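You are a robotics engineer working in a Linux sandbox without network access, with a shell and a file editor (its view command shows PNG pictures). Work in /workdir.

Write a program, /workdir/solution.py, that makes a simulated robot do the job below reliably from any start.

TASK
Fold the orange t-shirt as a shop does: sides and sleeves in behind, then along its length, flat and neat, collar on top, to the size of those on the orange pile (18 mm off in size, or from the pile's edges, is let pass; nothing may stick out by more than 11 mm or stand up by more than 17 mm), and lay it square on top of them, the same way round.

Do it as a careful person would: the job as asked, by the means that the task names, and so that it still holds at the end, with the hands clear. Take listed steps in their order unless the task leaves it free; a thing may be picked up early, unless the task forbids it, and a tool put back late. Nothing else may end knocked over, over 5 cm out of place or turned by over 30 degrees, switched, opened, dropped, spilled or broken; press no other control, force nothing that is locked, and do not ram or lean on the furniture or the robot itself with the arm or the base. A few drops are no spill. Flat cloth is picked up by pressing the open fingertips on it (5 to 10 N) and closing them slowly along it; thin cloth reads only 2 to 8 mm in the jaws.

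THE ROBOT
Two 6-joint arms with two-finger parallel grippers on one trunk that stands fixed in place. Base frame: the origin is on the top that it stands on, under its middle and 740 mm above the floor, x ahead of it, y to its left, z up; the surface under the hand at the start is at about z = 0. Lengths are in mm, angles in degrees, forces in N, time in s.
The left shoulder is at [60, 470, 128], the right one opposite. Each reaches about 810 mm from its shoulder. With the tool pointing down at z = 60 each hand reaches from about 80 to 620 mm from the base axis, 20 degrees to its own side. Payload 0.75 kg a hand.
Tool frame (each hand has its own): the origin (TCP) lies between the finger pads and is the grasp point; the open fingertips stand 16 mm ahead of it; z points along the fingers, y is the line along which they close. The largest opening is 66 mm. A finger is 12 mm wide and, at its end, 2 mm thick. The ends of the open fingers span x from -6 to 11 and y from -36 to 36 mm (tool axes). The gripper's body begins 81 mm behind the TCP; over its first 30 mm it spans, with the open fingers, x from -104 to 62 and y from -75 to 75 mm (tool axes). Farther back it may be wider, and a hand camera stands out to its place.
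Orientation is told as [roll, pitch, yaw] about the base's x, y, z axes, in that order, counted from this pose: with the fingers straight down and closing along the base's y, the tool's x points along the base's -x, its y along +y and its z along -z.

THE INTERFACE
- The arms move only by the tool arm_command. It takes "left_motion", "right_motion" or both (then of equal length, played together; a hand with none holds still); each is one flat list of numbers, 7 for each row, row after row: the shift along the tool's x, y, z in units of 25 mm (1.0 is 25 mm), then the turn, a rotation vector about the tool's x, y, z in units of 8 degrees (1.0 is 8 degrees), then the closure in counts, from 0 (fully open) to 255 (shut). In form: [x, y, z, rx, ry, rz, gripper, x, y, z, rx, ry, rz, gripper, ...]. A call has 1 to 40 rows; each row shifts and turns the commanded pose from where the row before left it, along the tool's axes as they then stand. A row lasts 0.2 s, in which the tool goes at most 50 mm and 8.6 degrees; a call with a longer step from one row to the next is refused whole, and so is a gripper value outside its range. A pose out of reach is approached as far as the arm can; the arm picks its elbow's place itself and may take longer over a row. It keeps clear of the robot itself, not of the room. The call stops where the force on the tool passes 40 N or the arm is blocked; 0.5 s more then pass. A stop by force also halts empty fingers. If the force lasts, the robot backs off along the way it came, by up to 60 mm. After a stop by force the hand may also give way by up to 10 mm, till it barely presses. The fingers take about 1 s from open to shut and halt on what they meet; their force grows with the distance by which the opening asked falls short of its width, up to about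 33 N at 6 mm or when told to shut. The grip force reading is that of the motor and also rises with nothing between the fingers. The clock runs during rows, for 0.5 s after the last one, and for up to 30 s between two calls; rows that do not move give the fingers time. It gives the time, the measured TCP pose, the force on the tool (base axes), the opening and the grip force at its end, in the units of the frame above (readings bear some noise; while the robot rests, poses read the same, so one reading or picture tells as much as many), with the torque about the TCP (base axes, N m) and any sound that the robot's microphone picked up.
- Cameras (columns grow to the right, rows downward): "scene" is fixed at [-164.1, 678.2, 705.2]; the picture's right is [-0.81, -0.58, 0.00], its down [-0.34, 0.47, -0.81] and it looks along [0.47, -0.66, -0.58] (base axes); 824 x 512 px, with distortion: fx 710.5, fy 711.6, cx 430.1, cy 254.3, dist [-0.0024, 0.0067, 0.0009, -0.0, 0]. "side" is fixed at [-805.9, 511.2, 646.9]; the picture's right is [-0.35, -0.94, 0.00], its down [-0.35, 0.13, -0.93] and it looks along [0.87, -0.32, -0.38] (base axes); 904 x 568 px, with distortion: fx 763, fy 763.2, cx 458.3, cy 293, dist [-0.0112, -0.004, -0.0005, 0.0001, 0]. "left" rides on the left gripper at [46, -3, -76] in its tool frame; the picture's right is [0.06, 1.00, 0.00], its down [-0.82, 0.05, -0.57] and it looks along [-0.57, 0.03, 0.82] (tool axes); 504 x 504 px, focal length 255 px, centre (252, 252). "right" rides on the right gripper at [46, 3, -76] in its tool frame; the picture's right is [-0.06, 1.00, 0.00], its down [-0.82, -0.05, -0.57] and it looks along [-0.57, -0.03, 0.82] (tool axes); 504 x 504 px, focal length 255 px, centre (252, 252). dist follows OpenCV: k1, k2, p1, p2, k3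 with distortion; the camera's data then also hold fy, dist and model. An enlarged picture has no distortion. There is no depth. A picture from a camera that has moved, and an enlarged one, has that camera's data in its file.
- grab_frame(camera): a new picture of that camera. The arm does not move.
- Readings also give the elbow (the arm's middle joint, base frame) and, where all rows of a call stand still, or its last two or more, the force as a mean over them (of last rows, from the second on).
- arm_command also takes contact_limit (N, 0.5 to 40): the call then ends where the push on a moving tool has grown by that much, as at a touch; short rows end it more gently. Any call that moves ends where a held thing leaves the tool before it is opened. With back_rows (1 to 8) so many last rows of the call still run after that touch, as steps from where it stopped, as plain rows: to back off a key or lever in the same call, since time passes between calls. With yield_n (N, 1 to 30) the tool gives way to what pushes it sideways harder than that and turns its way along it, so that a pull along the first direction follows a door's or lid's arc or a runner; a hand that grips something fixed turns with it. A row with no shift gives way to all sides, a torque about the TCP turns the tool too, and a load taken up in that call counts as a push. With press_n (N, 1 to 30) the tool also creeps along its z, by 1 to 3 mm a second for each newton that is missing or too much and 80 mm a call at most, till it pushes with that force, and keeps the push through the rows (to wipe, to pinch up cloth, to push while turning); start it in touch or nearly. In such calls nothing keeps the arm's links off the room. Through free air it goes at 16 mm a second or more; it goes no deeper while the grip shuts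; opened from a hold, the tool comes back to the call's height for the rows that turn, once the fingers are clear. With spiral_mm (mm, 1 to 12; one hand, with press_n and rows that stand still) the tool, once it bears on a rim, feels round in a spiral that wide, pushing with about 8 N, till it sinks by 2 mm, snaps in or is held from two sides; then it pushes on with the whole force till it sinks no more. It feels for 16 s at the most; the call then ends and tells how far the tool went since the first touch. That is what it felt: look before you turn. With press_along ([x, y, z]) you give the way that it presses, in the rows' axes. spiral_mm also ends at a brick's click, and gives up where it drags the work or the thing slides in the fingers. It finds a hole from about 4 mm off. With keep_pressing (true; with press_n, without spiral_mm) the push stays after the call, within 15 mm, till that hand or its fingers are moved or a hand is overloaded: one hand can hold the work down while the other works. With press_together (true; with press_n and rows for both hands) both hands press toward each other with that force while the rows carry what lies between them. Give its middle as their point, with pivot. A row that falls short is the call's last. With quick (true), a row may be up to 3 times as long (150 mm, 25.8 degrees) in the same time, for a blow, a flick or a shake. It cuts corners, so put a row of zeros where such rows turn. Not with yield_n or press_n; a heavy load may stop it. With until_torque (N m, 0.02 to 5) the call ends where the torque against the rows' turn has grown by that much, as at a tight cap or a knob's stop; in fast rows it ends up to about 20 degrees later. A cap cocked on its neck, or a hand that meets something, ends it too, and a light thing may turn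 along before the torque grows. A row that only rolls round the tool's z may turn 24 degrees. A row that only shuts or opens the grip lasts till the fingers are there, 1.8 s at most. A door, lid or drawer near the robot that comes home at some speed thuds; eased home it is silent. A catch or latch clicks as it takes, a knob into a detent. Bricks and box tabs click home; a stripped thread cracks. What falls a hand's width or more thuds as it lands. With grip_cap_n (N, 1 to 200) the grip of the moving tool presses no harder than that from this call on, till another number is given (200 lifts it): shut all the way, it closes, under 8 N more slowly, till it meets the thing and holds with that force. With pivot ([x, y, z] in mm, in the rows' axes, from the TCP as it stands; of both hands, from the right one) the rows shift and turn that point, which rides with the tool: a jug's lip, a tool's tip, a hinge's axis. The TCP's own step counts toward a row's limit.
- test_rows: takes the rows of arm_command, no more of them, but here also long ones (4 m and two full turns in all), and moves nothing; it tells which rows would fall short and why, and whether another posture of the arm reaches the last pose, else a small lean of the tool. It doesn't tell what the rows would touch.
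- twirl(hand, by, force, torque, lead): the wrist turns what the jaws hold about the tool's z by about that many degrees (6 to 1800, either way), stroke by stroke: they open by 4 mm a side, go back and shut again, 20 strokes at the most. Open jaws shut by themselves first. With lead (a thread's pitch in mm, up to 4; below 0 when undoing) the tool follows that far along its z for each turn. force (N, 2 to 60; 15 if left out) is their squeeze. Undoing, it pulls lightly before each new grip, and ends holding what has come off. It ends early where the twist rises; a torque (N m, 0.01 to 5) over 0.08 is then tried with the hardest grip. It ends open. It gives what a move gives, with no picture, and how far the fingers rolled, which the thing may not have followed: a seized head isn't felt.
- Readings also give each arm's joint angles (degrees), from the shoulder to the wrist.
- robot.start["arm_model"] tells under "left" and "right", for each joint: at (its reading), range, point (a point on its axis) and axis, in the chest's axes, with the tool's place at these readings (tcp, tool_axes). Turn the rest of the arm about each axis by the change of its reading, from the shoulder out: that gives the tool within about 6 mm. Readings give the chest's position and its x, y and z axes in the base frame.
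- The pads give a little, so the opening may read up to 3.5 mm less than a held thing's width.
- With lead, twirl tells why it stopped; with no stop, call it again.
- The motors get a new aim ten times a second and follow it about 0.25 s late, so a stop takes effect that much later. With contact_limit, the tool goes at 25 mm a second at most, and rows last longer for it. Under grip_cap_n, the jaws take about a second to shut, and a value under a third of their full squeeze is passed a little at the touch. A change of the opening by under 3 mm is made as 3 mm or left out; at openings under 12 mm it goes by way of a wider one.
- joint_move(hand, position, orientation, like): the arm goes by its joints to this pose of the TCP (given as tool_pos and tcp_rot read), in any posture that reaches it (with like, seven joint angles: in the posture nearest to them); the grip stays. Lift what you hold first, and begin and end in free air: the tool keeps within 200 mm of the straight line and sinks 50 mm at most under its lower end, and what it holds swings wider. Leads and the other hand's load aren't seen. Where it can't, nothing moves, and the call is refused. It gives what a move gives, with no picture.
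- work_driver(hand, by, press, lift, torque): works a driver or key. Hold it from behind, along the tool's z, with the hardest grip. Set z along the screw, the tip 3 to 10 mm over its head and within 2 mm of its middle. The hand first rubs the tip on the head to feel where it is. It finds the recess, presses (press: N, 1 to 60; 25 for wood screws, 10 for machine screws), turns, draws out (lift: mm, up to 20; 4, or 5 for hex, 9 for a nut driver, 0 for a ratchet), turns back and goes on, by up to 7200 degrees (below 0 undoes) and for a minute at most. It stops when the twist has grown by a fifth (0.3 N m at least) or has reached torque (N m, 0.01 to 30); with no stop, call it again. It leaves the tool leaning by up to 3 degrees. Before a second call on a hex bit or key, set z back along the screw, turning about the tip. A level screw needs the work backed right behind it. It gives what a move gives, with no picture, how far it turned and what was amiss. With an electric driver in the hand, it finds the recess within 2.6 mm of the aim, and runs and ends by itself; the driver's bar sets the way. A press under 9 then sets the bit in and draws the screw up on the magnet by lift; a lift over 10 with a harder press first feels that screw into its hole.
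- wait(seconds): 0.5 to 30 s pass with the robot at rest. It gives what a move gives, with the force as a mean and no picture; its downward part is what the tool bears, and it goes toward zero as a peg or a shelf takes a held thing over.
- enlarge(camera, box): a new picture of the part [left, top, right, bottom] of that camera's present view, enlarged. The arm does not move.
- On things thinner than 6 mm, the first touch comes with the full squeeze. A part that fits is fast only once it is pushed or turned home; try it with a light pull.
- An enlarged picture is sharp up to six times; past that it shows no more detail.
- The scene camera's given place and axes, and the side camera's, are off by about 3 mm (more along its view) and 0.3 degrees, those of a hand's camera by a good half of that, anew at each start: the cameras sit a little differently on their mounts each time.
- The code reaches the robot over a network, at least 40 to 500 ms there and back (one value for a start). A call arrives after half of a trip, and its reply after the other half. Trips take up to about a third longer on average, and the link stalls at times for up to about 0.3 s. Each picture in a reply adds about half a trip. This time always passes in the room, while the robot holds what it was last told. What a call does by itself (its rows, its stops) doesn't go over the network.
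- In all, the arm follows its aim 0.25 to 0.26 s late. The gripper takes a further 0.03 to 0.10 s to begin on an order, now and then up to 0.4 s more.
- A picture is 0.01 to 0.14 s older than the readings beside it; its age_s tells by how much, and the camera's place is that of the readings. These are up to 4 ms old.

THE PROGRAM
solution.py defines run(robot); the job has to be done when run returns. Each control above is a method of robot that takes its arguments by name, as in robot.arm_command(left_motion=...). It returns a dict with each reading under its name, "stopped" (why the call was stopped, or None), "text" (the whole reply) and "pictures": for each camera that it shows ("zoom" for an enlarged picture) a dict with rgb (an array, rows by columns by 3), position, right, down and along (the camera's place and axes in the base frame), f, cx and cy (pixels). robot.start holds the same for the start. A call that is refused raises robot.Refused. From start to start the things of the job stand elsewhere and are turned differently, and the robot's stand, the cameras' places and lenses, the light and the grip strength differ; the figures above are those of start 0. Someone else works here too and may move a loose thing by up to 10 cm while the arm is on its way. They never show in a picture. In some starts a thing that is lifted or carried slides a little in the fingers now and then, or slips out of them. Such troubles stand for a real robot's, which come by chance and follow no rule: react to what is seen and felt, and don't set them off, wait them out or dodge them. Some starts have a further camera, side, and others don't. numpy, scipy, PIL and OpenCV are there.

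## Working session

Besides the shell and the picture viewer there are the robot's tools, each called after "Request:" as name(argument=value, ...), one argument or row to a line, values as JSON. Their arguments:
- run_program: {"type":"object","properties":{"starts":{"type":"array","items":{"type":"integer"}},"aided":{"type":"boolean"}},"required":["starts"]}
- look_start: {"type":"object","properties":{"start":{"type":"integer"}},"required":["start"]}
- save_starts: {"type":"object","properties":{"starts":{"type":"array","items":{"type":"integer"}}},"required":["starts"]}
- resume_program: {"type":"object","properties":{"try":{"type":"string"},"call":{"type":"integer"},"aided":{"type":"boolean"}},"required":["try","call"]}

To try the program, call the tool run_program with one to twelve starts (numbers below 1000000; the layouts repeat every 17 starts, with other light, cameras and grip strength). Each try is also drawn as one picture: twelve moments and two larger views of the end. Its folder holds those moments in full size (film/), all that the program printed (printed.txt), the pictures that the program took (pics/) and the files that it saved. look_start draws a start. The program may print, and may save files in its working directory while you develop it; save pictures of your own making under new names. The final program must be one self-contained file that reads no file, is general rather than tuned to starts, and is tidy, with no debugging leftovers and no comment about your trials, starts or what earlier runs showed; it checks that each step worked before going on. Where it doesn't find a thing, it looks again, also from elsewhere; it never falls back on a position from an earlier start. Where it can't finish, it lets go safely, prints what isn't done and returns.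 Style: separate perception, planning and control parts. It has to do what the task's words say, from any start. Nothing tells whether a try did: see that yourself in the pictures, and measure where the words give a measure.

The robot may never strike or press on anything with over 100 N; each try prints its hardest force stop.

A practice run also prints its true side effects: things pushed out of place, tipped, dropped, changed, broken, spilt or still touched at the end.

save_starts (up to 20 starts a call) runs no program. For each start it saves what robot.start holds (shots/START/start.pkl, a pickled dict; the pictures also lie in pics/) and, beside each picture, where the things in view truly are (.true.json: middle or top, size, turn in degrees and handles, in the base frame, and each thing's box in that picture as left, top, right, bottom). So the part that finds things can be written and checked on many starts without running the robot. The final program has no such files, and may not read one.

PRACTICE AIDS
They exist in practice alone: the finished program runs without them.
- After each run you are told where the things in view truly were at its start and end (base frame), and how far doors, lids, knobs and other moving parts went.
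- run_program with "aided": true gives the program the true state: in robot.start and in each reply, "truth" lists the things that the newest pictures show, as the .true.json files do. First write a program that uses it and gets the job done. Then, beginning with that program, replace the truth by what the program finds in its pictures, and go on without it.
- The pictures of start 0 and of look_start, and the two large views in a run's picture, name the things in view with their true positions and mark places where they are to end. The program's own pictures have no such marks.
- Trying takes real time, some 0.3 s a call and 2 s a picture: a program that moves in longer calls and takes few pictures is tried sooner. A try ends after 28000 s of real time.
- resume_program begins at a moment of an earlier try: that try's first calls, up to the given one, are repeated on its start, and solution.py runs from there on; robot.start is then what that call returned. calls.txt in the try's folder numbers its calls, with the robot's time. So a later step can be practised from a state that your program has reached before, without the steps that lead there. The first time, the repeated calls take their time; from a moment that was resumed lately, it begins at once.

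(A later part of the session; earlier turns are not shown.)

View /tmp/a.png

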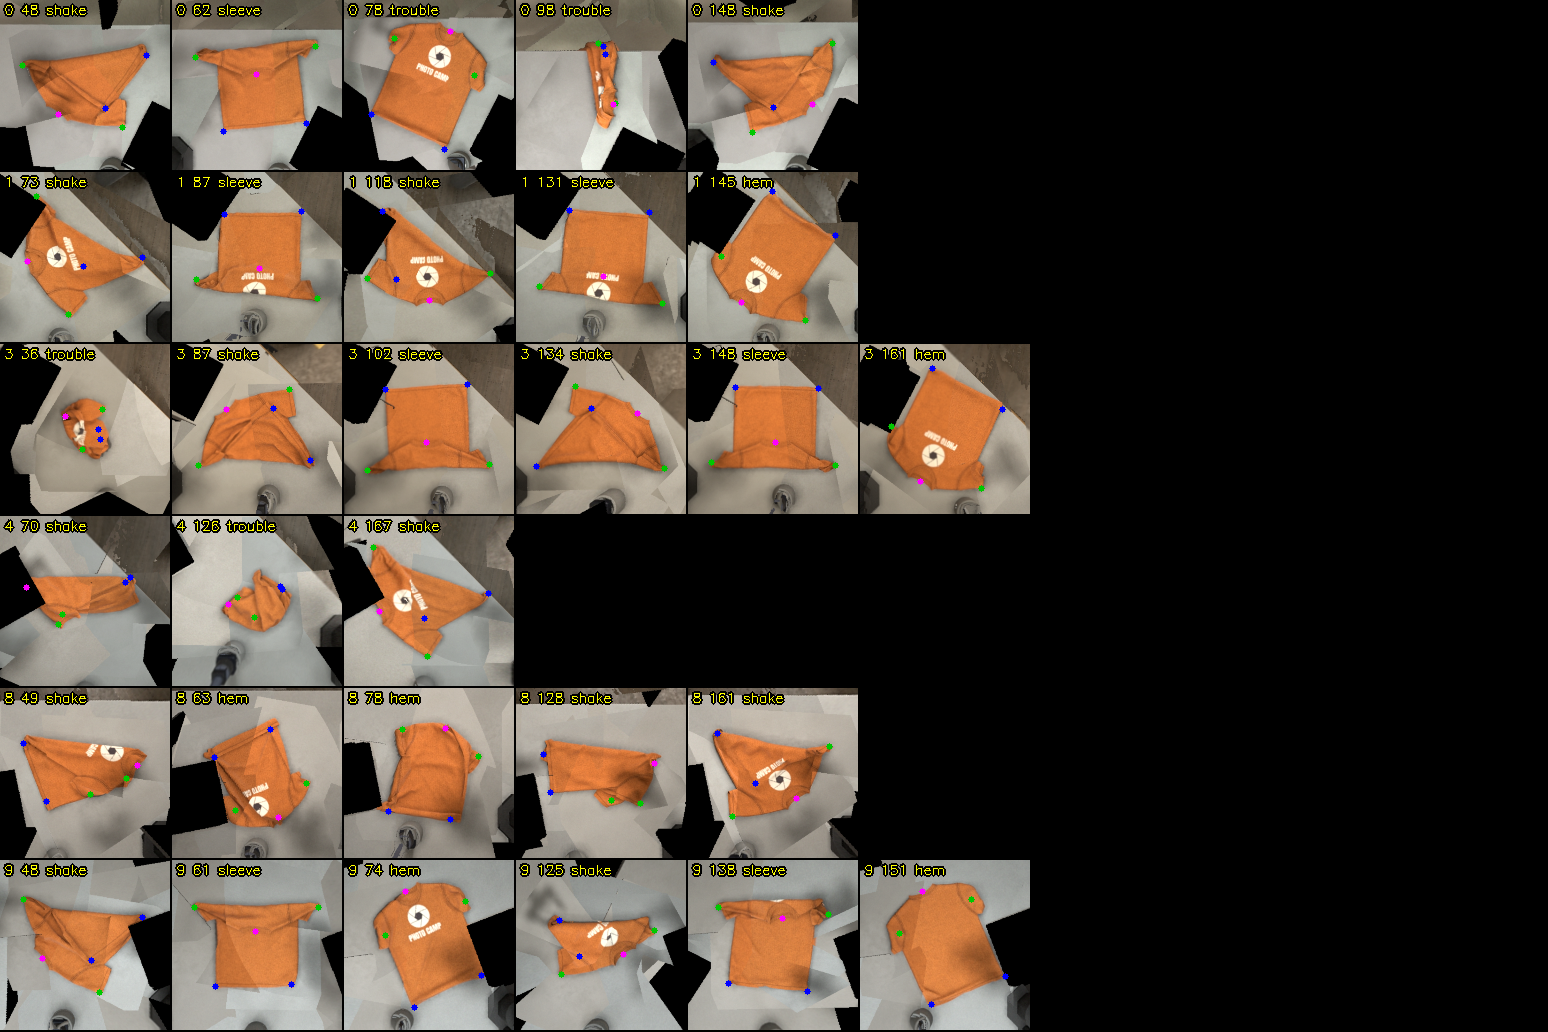

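```bash
cd /workdir; wc -l src/*; cat src/00_head.py src/10_geometry.py src/20_camera.py src/30_map.py src/35_pile.py
```

```text
    25 src/00_head.py
   190 src/10_geometry.py
   205 src/20_camera.py
    80 src/30_map.py
   135 src/35_pile.py
   197 src/40_shirt.py
    72 src/45_folded.py
   273 src/50_armplan.py
   129 src/52_routes.py
   289 src/55_site.py
    96 src/57_moves.py
   122 src/70_rig.py
   141 src/75_skills.py
   295 src/80_job.py
  2249 total
"""Spread a crumpled t-shirt, fold it as a shop does and lay it square on the pile.

Lengths are in mm and angles in degrees, in the robot's base frame; the table is z = 0.
The parts are: geometry, perception, planning, control, and the job that ties them together.
"""
import itertools
from dataclasses import dataclass, replace
from functools import cache
from typing import NamedTuple

import cv2
import numpy as np
from scipy import ndimage
from scipy.spatial import cKDTree
from scipy.spatial.transform import Rotation

HANDS = ("left", "right")
SIDE = {"left": 1.0, "right": -1.0}
OTHER = {"left": "right", "right": "left"}
UP = np.array([0.0, 0.0, 1.0])


class Trouble(Exception):
    """A step could not be done."""


# =============================================================================
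# Geometry
# =============================================================================

SHOULDER = {"left": np.array([60.0, 470.0, 128.0]), "right": np.array([60.0, -470.0, 128.0])}
UPPER_ARM, FOREARM, HAND_LENGTH, ARM_KINK = 305.9, 300.0, 200.0, 11.31
JOINT_LOW = np.array([-74.0, -98.0, 24.0, -165.0, 8.0, -168.0])
JOINT_HIGH = np.array([74.0, 66.0, 165.0, 165.0, 120.0, 168.0])
TIP = 16.0                                   # the fingertips stand this far ahead of the TCP
TOOL_DOWN = np.diag([-1.0, 1.0, -1.0])


def norm(v):
    return np.linalg.norm(v, axis=-1)


def dot(a, b):
    return np.sum(a * b, -1)


def unit(v):
    v = np.asarray(v, float)
    return v / np.maximum(norm(v), 1e-9)[..., None]


def heading(degrees):
    angle = np.radians(degrees)
    return np.stack([np.cos(angle), np.sin(angle)], -1)


def bearing(v):
    v = np.asarray(v, float)
    return np.degrees(np.arctan2(v[..., 1], v[..., 0]))


def wrap(degrees):
    return (degrees + 180.0) % 360.0 - 180.0


def left_of(v):
    return np.stack([-v[..., 1], v[..., 0]], -1)


def at_height(xy, z):
    xy = np.asarray(xy, float)
    return np.concatenate([xy[..., :2], np.broadcast_to(z, xy.shape[:-1])[..., None]], -1)


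def turn(axis, degrees):
    """Rotation matrices about the x (0), y (1) or z (2) axis."""
    angle = np.radians(np.asarray(degrees, float))
    i, j = (axis + 1) % 3, (axis + 2) % 3
    matrix = np.zeros(angle.shape + (3, 3))
    matrix[..., axis, axis] = 1.0
    matrix[..., i, i] = matrix[..., j, j] = np.cos(angle)
    matrix[..., j, i] = np.sin(angle)
    matrix[..., i, j] = -np.sin(angle)
    return matrix


def from_rotvec(degrees):
    return Rotation.from_rotvec(np.radians(degrees)).as_matrix()


def to_rotvec(matrix):
    return np.degrees(Rotation.from_matrix(matrix).as_rotvec())


def tool_axes(pointing, closing):
    """Tool axes (as columns) with the fingers along `pointing`, closing along `closing`."""
    z = unit(pointing)
    y = unit(closing - z * np.sum(z * closing, -1, keepdims=True))
    z = np.broadcast_to(z, y.shape)
    return np.stack([np.cross(y, z), y, z], -1)


def arm_points(hand, joints):
    """Elbow, wrist, TCP and tool axes for these joint angles."""
    q = np.moveaxis(np.asarray(joints, float), -1, 0)
    base = turn(2, q[0])
    elbow = SHOULDER[hand] + UPPER_ARM * (base @ turn(1, q[1] + ARM_KINK))[..., 2]
    forearm = base @ turn(1, q[1] + q[2])
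    wrist = elbow + FOREARM * forearm[..., 2]
    axes = forearm @ turn(2, q[3]) @ turn(1, q[4]) @ turn(2, q[5])
    return elbow, wrist, wrist + HAND_LENGTH * axes[..., 2], axes


def forward(hand, joints):
    return arm_points(hand, joints)[2:]


def inverse(hand, tcp, axes):
    """Joint angles for a tool pose, elbow up; out of reach the elbow comes out straight."""
    wrist = tcp - HAND_LENGTH * axes[..., 2] - SHOULDER[hand]
    reach = np.clip(norm(wrist), 20.0, UPPER_ARM + FOREARM)
    slope = np.degrees(np.arctan2(norm(wrist[..., :2]), wrist[..., 2]))

    def corner(near, far):
        cosine = (near ** 2 + reach ** 2 - far ** 2) / (2 * near * reach)
        return np.degrees(np.arccos(np.clip(cosine, -1, 1)))

    upper, lower = slope - corner(UPPER_ARM, FOREARM), slope + corner(FOREARM, UPPER_ARM)
    swing = bearing(wrist)
    m = np.swapaxes(turn(2, swing) @ turn(1, lower), -1, -2) @ axes
    return np.stack([swing, upper - ARM_KINK, lower - upper + ARM_KINK,
                     np.degrees(np.arctan2(m[..., 1, 2], m[..., 0, 2])),
                     np.degrees(np.arccos(np.clip(m[..., 2, 2], -1, 1))),
                     np.degrees(np.arctan2(m[..., 2, 1], -m[..., 2, 0]))], -1)


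def nearest_joints(hand, tcp, axes):
    """Joint angles that come as near to a tool pose as the arm can."""
    wrist = tcp - HAND_LENGTH * axes[..., 2] - SHOULDER[hand]
    excess = np.maximum(norm(wrist) - (UPPER_ARM + FOREARM - 3.0), 0.0)
    return np.clip(inverse(hand, tcp - unit(wrist) * excess[..., None], axes), JOINT_LOW - 2.0, JOINT_HIGH + 2.0)


def joint_slack(joints):
    """How far the tightest joint is from its end; negative where the pose can't be had."""
    return np.minimum(joints - JOINT_LOW, JOINT_HIGH - joints).min(-1)


def ease(share):
    share = np.clip(share, 0.0, 1.0)
    return share * share * (3 - 2 * share)


def depth_inside(polygon, points):
    """Signed distance of points from the sides of a convex, anticlockwise polygon."""
    inward = left_of(unit(np.roll(polygon, -1, 0) - polygon))
    return (np.asarray(points)[..., :2] @ inward.T - np.sum(polygon * inward, -1)).min(-1)


def resample(line, count):
    """Evenly spaced points along a polyline."""
    line = np.asarray(line, float)
    run = np.r_[0.0, np.cumsum(norm(np.diff(line, axis=0)))]
    stops = np.linspace(0.0, run[-1], count)
    return np.column_stack([np.interp(stops, run, column) for column in line.T])


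def spots_around(points, margin, z=0.0, step=45.0):
    """A raster of spots that covers these places and a margin round them."""
    points = np.asarray(points, float).reshape(-1, np.shape(points)[-1])[:, :2]
    low, high = points.min(0) - margin, points.max(0) + margin
    spots = np.mgrid[low[0]:high[0] + step:step, low[1]:high[1] + step:step].reshape(2, -1).T
    return at_height(spots[cKDTree(points).query(spots)[0] <= margin], z)


@dataclass
class Box:
    """A rectangle on the table; `ahead` is the unit vector along its length."""
    centre: np.ndarray
    ahead: np.ndarray
    length: float
    width: float

    def point(self, along, across):
        along, across = np.asarray(along, float), np.asarray(across, float)
        return self.centre + along[..., None] * self.ahead + across[..., None] * left_of(self.ahead)

    def axes(self):
        return np.array([self.ahead, left_of(self.ahead)])

    def local(self, points):
        return (np.asarray(points)[..., :2] - self.centre) @ self.axes().T

    def corners(self, margin=0.0):
        return self.point(np.array([1, -1, -1, 1]) * (self.length / 2 + margin),
                          np.array([1, 1, -1, -1]) * (self.width / 2 + margin))


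    def covering(self, step=50.0):
        """A raster of places on the rectangle."""
        along, across = (np.linspace(-size / 2, size / 2, int(size / step) + 2) for size in (self.length, self.width))
        return self.point(*np.meshgrid(along, across)).reshape(-1, 2)

    def gap(self, other):
        """The room between two rectangles, or between arrays of them; negative where they overlap."""
        gaps = []
        for axis in (self.ahead, left_of(self.ahead), other.ahead, left_of(other.ahead)):
            spans = (np.abs(dot(box.ahead, axis)) * box.length + np.abs(dot(left_of(box.ahead), axis)) * box.width
                     for box in (self, other))
            gaps.append(np.abs(dot(other.centre - self.centre, axis)) - sum(spans) / 2)
        return np.max(gaps, 0)

    def offset_from(self, other):
        """The distance between two rectangles' middles, and the angle from the other to this one."""
        return norm(self.centre - other.centre), wrap(bearing(self.ahead) - bearing(other.ahead))

# =============================================================================
# Perception: cameras
# =============================================================================

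class Grid:
    """A top-down raster of the table: rows run along -x and columns along -y."""

    def __init__(self, low, high, step):
        self.step = float(step)
        self.corner = np.array(high, float)
        self.shape = tuple(np.ceil((self.corner - low) / step).astype(int) + 1)

    def to_table(self, pixels):
        return self.corner - np.asarray(pixels, float)[..., ::-1] * self.step

    def to_pixels(self, points):
        return ((self.corner - np.asarray(points)[..., :2]) / self.step)[..., ::-1]

    def points(self):
        rows, columns = np.indices(self.shape)
        return self.to_table(np.stack([columns, rows], -1))

    def fill(self, polygon):
        mask = np.zeros(self.shape, np.uint8)
        cv2.fillPoly(mask, [np.round(self.to_pixels(polygon) * 16).astype(np.int32)], 1, shift=4)
        return mask > 0

    def sample(self, image, points):
        column, row = np.moveaxis(self.to_pixels(points), -1, 0)
        return ndimage.map_coordinates(image.astype(np.float32), [row, column], order=1, mode="nearest")

    def disc(self, radius):
        size = 2 * int(round(radius / self.step)) + 1
        return cv2.getStructuringElement(cv2.MORPH_ELLIPSE, (size, size))

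    def morph(self, mask, operation, radius):
        return cv2.morphologyEx(mask.astype(np.uint8), operation, self.disc(radius)) > 0


def is_orange(rgb):
    red, green, blue = np.moveaxis(cv2.GaussianBlur(rgb, (0, 0), 0.6).astype(np.float32), -1, 0)
    return (red > 1.42 * green) & (red > 2.0 * blue) & (red - blue > 24)


def is_dark(rgb):
    return (cv2.GaussianBlur(rgb, (0, 0), 0.8).max(-1) < 62) & ~is_orange(rgb)


class Calibration:
    """Corrections for the arms' joint readings and for each camera's mount."""
    JOINT_SPREAD = np.array([1.0, 0.6, 0.6, 2.5, 2.0, 2.5])
    HAND_MOUNT_SPREAD = np.array([1.5, 1.5, 1.5, 0.15, 0.15, 0.15])
    FIXED_MOUNT_SPREAD = np.array([3.0, 3.0, 3.0, 0.3, 0.3, 0.3])

    def __init__(self, start):
        self.cameras = list(HANDS) + [name for name in start["pictures"] if name not in HANDS]
        self.spread = np.array([self.JOINT_SPREAD] * 2 + [self.HAND_MOUNT_SPREAD] * 2
                               + [self.FIXED_MOUNT_SPREAD] * (len(self.cameras) - 2))
        self.values = np.zeros_like(self.spread)
        self.mounts = {}
        for hand in HANDS:
            tcp, axes = read_pose(start, hand)
            position, camera = told_pose(start["pictures"][hand])
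            self.mounts[hand] = axes.T @ (position - tcp), axes.T @ camera

    def joint_offsets(self, hand):
        return self.values[HANDS.index(hand)]

    def camera_on_tool(self, hand, tcp, axes):
        shift, mount = self.mounts[hand]
        return tcp + axes @ shift, axes @ mount

    def camera_pose(self, name, position, axes):
        """The true place and axes of a camera, from those that it tells."""
        if name in HANDS:
            shift, mount = self.mounts[name]
            tool = axes @ mount.T
            joints = inverse(name, position - tool @ shift, tool)
            position, axes = self.camera_on_tool(name, *forward(name, joints + self.joint_offsets(name)))
        error = self.values[2 + self.cameras.index(name)]
        return position + axes @ error[:3], axes @ from_rotvec(error[3:])


def read_pose(reading, hand):
    rotation = Rotation.from_euler("xyz", reading[hand + "_tcp_rot"], degrees=True).as_matrix()
    return np.array(reading[hand + "_tool_pos"], float), rotation @ TOOL_DOWN


def told_pose(picture):
    axes = np.column_stack([picture["right"], picture["down"], picture["along"]])
    return np.array(picture["position"], float), Rotation.from_matrix(axes).as_matrix()


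class View:
    """One picture, with the camera that took it."""

    def __init__(self, name, picture, calibration):
        self.name = name
        self.rgb = np.ascontiguousarray(picture["rgb"], np.uint8)
        self.focal = np.array([picture["f"], picture.get("fy", picture["f"])], float)
        self.middle = np.array([picture["cx"], picture["cy"]], float) - 0.5
        self.whole = self.rgb.shape[:2] == (504, 504) and self.focal[0] < 300
        self.told = told_pose(picture)
        if "dist" in picture:
            matrix = np.array([[self.focal[0], 0, self.middle[0]], [0, self.focal[1], self.middle[1]], [0, 0, 1]])
            self.rgb = cv2.undistort(self.rgb, matrix, np.array(picture["dist"], float))
        self.recalibrate(calibration)

    def recalibrate(self, calibration):
        self.position, self.axes = calibration.camera_pose(self.name, *self.told)

    def project(self, points):
        local = (points - self.position) @ self.axes
        pixels = local[..., :2] / np.maximum(local[..., 2:], 1e-3) * self.focal + self.middle
        return np.clip(pixels, -1e4, 1e4)

    def rays(self, pixels):
        flat = (np.asarray(pixels, float) - self.middle) / self.focal
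        return unit(at_height(flat, 1.0) @ self.axes.T)

    def on_plane(self, pixels, z):
        rays = self.rays(pixels)
        return (self.position + rays * ((z - self.position[2]) / np.minimum(rays[..., 2:], -1e-3)))[..., :2]

    def top_down(self, image, grid, z, outside=0):
        """An image of this view as it falls on the plane at height z."""
        pixels = self.project(at_height(grid.points(), z)).astype(np.float32)
        return cv2.remap(image, pixels, None, cv2.INTER_LINEAR, borderValue=outside)


def cloth_features(view, height=35.0):
    """SIFT features on the cloth in a top-down copy of the view: places, descriptors, camera rays."""
    spots = np.argwhere(is_orange(view.rgb))[::7, ::-1]
    places = view.on_plane(spots, height)
    places = places[norm(places - [250.0, 0.0]) < 750]
    if len(places) < 100:
        return None
    grid = Grid(places.min(0) - 30, places.max(0) + 30, 1.2)
    image = view.top_down(view.rgb, grid, height)
    mask = cv2.dilate(cv2.morphologyEx(is_orange(image).astype(np.uint8), cv2.MORPH_CLOSE,
                                       np.ones((51, 51), np.uint8)), grid.disc(3))
    mask[grid.morph(grid.morph(is_dark(image), cv2.MORPH_OPEN, 14), cv2.MORPH_DILATE, 12)] = 0
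    grey = image[..., 0] // 2 + image[..., 1] // 2
    sift = cv2.SIFT_create(contrastThreshold=0.008, edgeThreshold=8)
    points = list({point.pt: point for point in sift.detect(grey, mask) if point.size >= 2.6}.values())
    if len(points) < 10:
        return None
    for point in points:
        point.angle = 0.0
    points, descriptors = sift.compute(grey, points)
    places = grid.to_table([point.pt for point in points])
    descriptors = np.sqrt(descriptors / np.maximum(descriptors.sum(1, keepdims=True), 1e-6))
    return places, descriptors, unit(at_height(places, height) - view.position) @ view.axes


def match_features(first, second, most=40):
    """Index pairs of features that look alike and lie near each other."""
    likeness = first[1] @ second[1].T
    likeness[norm(first[0][:, None] - second[0]) > 110] = 0.0
    best = likeness.argmax(1)
    runner_up, winner = np.sqrt(np.maximum(2 - 2 * np.sort(likeness, 1)[:, -2:].T, 1e-9))
    good = (likeness.argmax(0)[best] == np.arange(len(best))) & (winner < 0.75 * runner_up) & (winner < 0.5)
    chosen = np.nonzero(good)[0]
    chosen = chosen[np.argsort((winner / runner_up)[chosen])[:most]]
    return (chosen, best[chosen]) if len(chosen) >= 6 else None


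def calibrate(calibration, views):
    """Fit the corrections so that all views agree on the cloth; returns the share of matches that do."""
    features = [cloth_features(view) for view in views]
    index, rays = [], []
    for i, j in itertools.combinations([k for k, found in enumerate(features) if found], 2):
        pair = match_features(features[i], features[j])
        if pair:
            index += [(i, j)] * len(pair[0])
            rays.append(np.stack([features[i][2][pair[0]], features[j][2][pair[1]]], 1))
    if len(index) < 60:
        return 0.0
    index, rays = np.array(index), np.concatenate(rays)

    def mismatch(values):
        calibration.values = values.reshape(-1, 6)
        poses = [calibration.camera_pose(view.name, *view.told) for view in views]
        origin, axes = (np.array(part)[index] for part in zip(*poses))
        ray = np.einsum("nkij,nkj->nki", axes, rays)
        slope = ray[..., :2] / ray[..., 2:]
        hit = origin[..., :2] + slope * (35.0 - origin[..., 2:])
        gap, parallax = hit[:, 0] - hit[:, 1], slope[:, 0] - slope[:, 1]
        rise = -np.sum(gap * parallax, 1) / (np.sum(parallax ** 2, 1) + 50.0 ** -2)
        return np.column_stack([gap + parallax * rise[:, None], rise / 50.0])

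    values, spread = calibration.values.ravel().copy(), calibration.spread.ravel()
    for scale in (40, 25, 15, 8, 5, 3, 2, 2, 2):
        error = mismatch(values)
        weight = np.repeat(0.35 / (1 + (norm(error) / scale) ** 2), 3)
        slopes = np.column_stack([(mismatch(values + step) - error).ravel() / 0.01
                                  for step in 0.01 * np.eye(len(values))]) * weight[:, None]
        values = values - np.linalg.solve(slopes.T @ slopes + np.diag(spread ** -2.0),
                                          slopes.T @ (error.ravel() * weight) + values / spread ** 2)
    agreement = np.mean(norm(mismatch(values)) < 3.0)
    for view in views:
        view.recalibrate(calibration)
    return agreement


# =============================================================================
# Perception: the cloth from above
# =============================================================================

TABLE_GRID = Grid((-250.0, -700.0), (850.0, 700.0), 2.0)
# The part of a hand camera's picture that the open fingers leave free.
CLEAR_OF_FINGERS = np.array([(2, 2), (501, 2), (501, 218), (337, 184), (324, 228), (398, 450), (398, 501),
                             (96, 501), (96, 450), (181, 222), (174, 189), (2, 228)], np.int32)
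HAND_WINDOW = cv2.fillPoly(np.zeros((504, 504), np.uint8), [CLEAR_OF_FINGERS], 1)


class TopView:
    """Several views merged on a horizontal plane: where there is cloth, and what it looks like."""

    def __init__(self, views, grid=TABLE_GRID, z=3.0, pile=None):
        self.grid, self.views = grid, views
        points = at_height(grid.points(), z)
        self.rgb = np.zeros(grid.shape + (3,), np.uint8)
        self.detail, cloth, bare = np.zeros((3,) + grid.shape, np.float32)
        self.seen = np.zeros(grid.shape, bool)
        for view in views:
            orange, usable = is_orange(view.rgb), usable_pixels(view, pile)
            pixels = view.project(points).astype(np.float32)
            layers = np.dstack([orange & usable, ~orange & ~is_dark(view.rgb) & usable, usable]).astype(np.float32)
            is_cloth, is_bare, is_seen = np.moveaxis(cv2.remap(layers, pixels, None, cv2.INTER_LINEAR), -1, 0)
            sight = view.position - points
            detail = view.focal[0] * sight[..., 2] ** 2 / norm(sight) ** 3 * (is_seen > 0.5)
            detail *= np.where(is_cloth + is_bare > 0.5, 1.0, 0.3)
            cloth += is_cloth * detail ** 2
            bare += is_bare * detail ** 2
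            better = detail > self.detail
            self.rgb[better] = cv2.remap(view.rgb, pixels, None, cv2.INTER_LINEAR)[better]
            self.detail[better] = detail[better]
        self.seen = self.detail > 0
        self.orange = cloth > 1.5 * bare
        self.cloth = ndimage.binary_fill_holes(grid.morph(self.orange, cv2.MORPH_CLOSE, 3))
        self.mask = largest_patch(self.cloth)

    def unseen_rim(self, pile):
        """The places next to the cloth that no view shows, but for those that the pile hides."""
        places = self.grid.points()[self.grid.morph(self.mask, cv2.MORPH_DILATE, 8) & ~self.seen & ~self.mask]
        return places[(depth_inside(pile.corners(45.0), places) < 0) & (norm(places) > 70.0)]


def usable_pixels(view, pile):
    """The pixels of a view that neither the fingers nor the pile fill."""
    usable = HAND_WINDOW.copy() if view.name in HANDS and view.whole else np.ones(view.rgb.shape[:2], np.uint8)
    if pile is not None:
        solid = np.concatenate([at_height(pile.corners(14), z) for z in (0.0, 44.0)])
        if ((solid - view.position) @ view.axes[:, 2] > 20).all():
            cv2.fillConvexPoly(usable, cv2.convexHull(view.project(solid).astype(np.int32)), 0)
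    return usable > 0


def largest_patch(mask):
    labels, count = ndimage.label(mask)
    return labels == 1 + np.bincount(labels.ravel())[1:].argmax() if count else mask



def find_table(views):
    """The table top as a convex, anticlockwise polygon: what has the colour of the ground before the robot."""
    grid = Grid((-350.0, -850.0), (1000.0, 850.0), 6.0)
    x, y = np.moveaxis(grid.points(), -1, 0)
    before_robot = (x > 80) & (x < 450) & (np.abs(y) < 350)
    votes, seen = np.zeros(grid.shape), np.zeros(grid.shape)
    for view in views:
        rgb = view.top_down(cv2.GaussianBlur(view.rgb, (0, 0), 1.2), grid, 0.0)
        free = HAND_WINDOW & ~cv2.dilate(is_orange(view.rgb).astype(np.uint8), np.ones((7, 7), np.uint8))
        free = view.top_down(free * 255, grid, 0.0) > 250
        sample = free & before_robot & ~is_dark(rgb)
        if sample.sum() > 500:
            shade = np.log(rgb + 4.0).mean(-1)
            tint = np.log(rgb + 4.0) - shade[..., None]
            votes += free & (norm(tint - np.median(tint[sample], 0)) < 0.045) & (np.abs(shade - np.median(shade[sample])) < 0.55)
            seen += free
    top = largest_patch(grid.morph(votes > 0.55 * seen, cv2.MORPH_OPEN, 20))
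    hull = cv2.convexHull(grid.points()[top].astype(np.float32))
    return cv2.approxPolyDP(hull, 10.0, True)[:, 0].astype(float)


# =============================================================================
# Perception: the print and the pile
# =============================================================================

PACKET_LENGTH, PACKET_WIDTH = PILE_SIZE = np.array([244.0, 215.0])      # a folded shirt, as on the pile
PILE_HEIGHT, LOADED_HEIGHT = 42.0, 62.0      # of the pile without and with the new shirt
DISC_RADIUS = 47.0                           # the print: a pale disc with a dark eye ...
TEXT_BELOW_DISC, TEXT_SIZE = 80.0, (26.0, 150.0)   # ... and a line of text on the side away from the collar


def find_disc(rgb, grid):
    """Where a top-down picture shows the printed disc most clearly: its middle and a score up to 1."""
    orange, value = is_orange(rgb), rgb.max(-1).astype(np.float32)
    if not orange.any():
        return None, 0.0
    pale = ~orange & (value > 0.8 * np.median(value[orange]))
    reach = int((DISC_RADIUS + 18) / grid.step)
    radius = norm(np.stack(np.mgrid[-reach:reach + 1, -reach:reach + 1], -1)) * grid.step

    def share(mask, inner, outer):
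        ring = ((radius >= inner) & (radius < outer)).astype(np.float32)
        return cv2.filter2D(mask.astype(np.float32), -1, ring / ring.sum(), borderType=cv2.BORDER_CONSTANT)

    score = (share(pale, 20, DISC_RADIUS) * share(orange, DISC_RADIUS, DISC_RADIUS + 16)
             * (0.3 + 0.7 * share(~pale, 0, 12)))
    best = np.unravel_index(score.argmax(), grid.shape)
    return grid.to_table(best[::-1]), float(score[best])


def print_direction(rgb, grid, disc):
    """The unit vector from the text to the disc, which points at the collar, and how clear the text is."""
    orange = is_orange(rgb)
    pale = (~orange & (rgb.max(-1) > 0.8 * np.median(rgb.max(-1)[orange]))).astype(np.float32)
    angles = np.arange(0.0, 360.0, 1.0)
    ahead = heading(angles)[:, None, None]

    def band(mask, first, last):
        down = np.arange(first, last + 1, 3.0)[:, None, None]
        across = np.linspace(-0.5, 0.5, 40)[:, None] * TEXT_SIZE[1]
        return grid.sample(mask, disc - down * ahead + across * left_of(ahead)).mean((1, 2))

    near, far = TEXT_BELOW_DISC - TEXT_SIZE[0] / 2, TEXT_BELOW_DISC + TEXT_SIZE[0] / 2
    score = band(pale, near, far) * band(orange, near - 14, near - 2) * (0.5 + 0.5 * band(orange, far + 2, far + 8))
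    score = ndimage.gaussian_filter1d(score, 2.0, mode="wrap")
    return heading(angles[score.argmax()]), float(score.max())


@dataclass
class Pile(Box):
    """The top shirt of the pile; `ahead` points at its collar."""
    height: float = 0.0

    def regular(self):
        return replace(self, length=PACKET_LENGTH, width=PACKET_WIDTH)


def measure_pile(views, near, height=40.0):
    """The folded shirt that lies uppermost near a place, from its print and its outline; None if it isn't seen."""
    grid = Grid(near - 230.0, near + 230.0, 1.5)
    sightings = []
    for view in views:
        disc, score = find_disc(view.top_down(view.rgb, grid, height), grid)
        if score > 0.55:
            sight = at_height(disc, height) - view.position
            sightings.append((view, unit(sight), view.focal[0] * sight[2] ** 2 / norm(sight) ** 3))
    if not sightings:
        return None
    seen, rays, weights = (list(part) for part in zip(*sightings))
    rays, weights, origins = np.array(rays), np.array(weights) ** 2, np.array([view.position for view in seen])
    across_ray = np.eye(3) - rays[:, :, None] * rays[:, None]
    trust = weights / weights.max()
    for _ in range(6):
        prior = np.diag([0.0, 0.0, 0.01])
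        middle = np.linalg.solve(np.einsum("n,nij->ij", trust, across_ray) + prior,
                                 np.einsum("n,nij,nj->i", trust, across_ray, origins) + prior[2] * height)
        miss = norm(np.einsum("nij,nj->ni", across_ray, middle - origins))
        trust = weights / weights.max() / (1 + (miss / 3.0) ** 2)
    best = [seen[k] for k in np.argsort(-trust)[:5]]
    directions = [print_direction(view.top_down(view.rgb, grid, middle[2]), grid, middle[:2]) for view in best]
    ahead = unit(sum(direction * score ** 2 for direction, score in directions))
    pile = Pile(middle[:2], ahead, 0.0, 0.0, middle[2])
    slants = np.array([edge_lines(view, pile)[1:, 1] for view in best])
    if np.isfinite(slants).any():
        pile.ahead = heading(bearing(ahead) + 0.6 * np.nanmedian(slants))
    reaches = np.fmin.reduce([edge_lines(view, pile)[:, 0] for view in best])
    if np.isnan(reaches).any():
        reaches = np.fmin.reduce([edge_lines(view, pile)[:, 0] for view in seen])
    offsets = (reaches.reshape(2, 2) - PILE_SIZE[:, None] / 2) * [1, -1]
    if np.isnan(offsets).all(1).any():
        return None
    pile.centre = pile.point(*np.nanmean(offsets, 1))
    pile.length, pile.width = reaches.reshape(2, 2).sum(1)
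    return pile


def edge_lines(view, pile):
    """The cloth's edges ahead of, behind, left and right of the pile's middle: how far out, and how slanted."""
    grid = Grid(pile.centre - 200.0, pile.centre + 200.0, 1.0)
    rgb = view.top_down(view.rgb, grid, pile.height - 10.0)
    orange = is_orange(rgb)
    bare = ~orange & (rgb.max(-1) > 42) & (view.top_down(usable_pixels(view, None) * np.uint8(255), grid, pile.height - 10.0) > 250)
    out, aside = np.arange(175.0, 80.0, -1.0), np.linspace(-75.0, 75.0, 31)
    lines = np.full((4, 2), np.nan)
    for line, way in zip(lines, (pile.ahead, -pile.ahead, left_of(pile.ahead), -left_of(pile.ahead))):
        spots = pile.centre + out[:, None, None] * way + aside[:, None] * left_of(way)
        edge = (grid.sample(orange, spots) > 0.5).argmax(0)
        clear = (edge > 5) & (grid.sample(bare, spots)[edge - 5, np.arange(len(aside))] > 0.5)
        if clear.sum() > 15:
            line[:] = np.percentile(out[edge[clear]], 90), -np.degrees(np.polyfit(aside[clear], out[edge[clear]], 1)[0])
    return lines


def cloth_in_view(views):
    """The places that any cloth covers, and the middles of the two clearest printed discs on it."""
    grid = Grid((-250.0, -750.0), (900.0, 750.0), 3.0)
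    top = TopView(views, grid, 30.0)
    cloth, discs = grid.morph(top.cloth, cv2.MORPH_OPEN, 12), []
    rgb = top.rgb * grid.morph(cloth, cv2.MORPH_DILATE, 20)[..., None]
    for _ in range(2):
        disc, score = find_disc(rgb, grid)
        if score > 0.2:
            discs.append(disc)
            rgb[norm(grid.points() - disc) < 110.0] = 0
    return grid.points()[cloth], discs


def find_pile(views):
    """The printed patch of cloth that has the size and the height of the pile; None if there is none."""
    def misfit(pile):
        return np.nan_to_num(np.abs([pile.length, pile.width] - PILE_SIZE), nan=12.0).sum() + abs(pile.height - PILE_HEIGHT)

    piles = [pile for disc in cloth_in_view(views)[1] if (pile := measure_pile(views, disc)) and misfit(pile) < 45.0]
    return min(piles, key=misfit, default=None)
```

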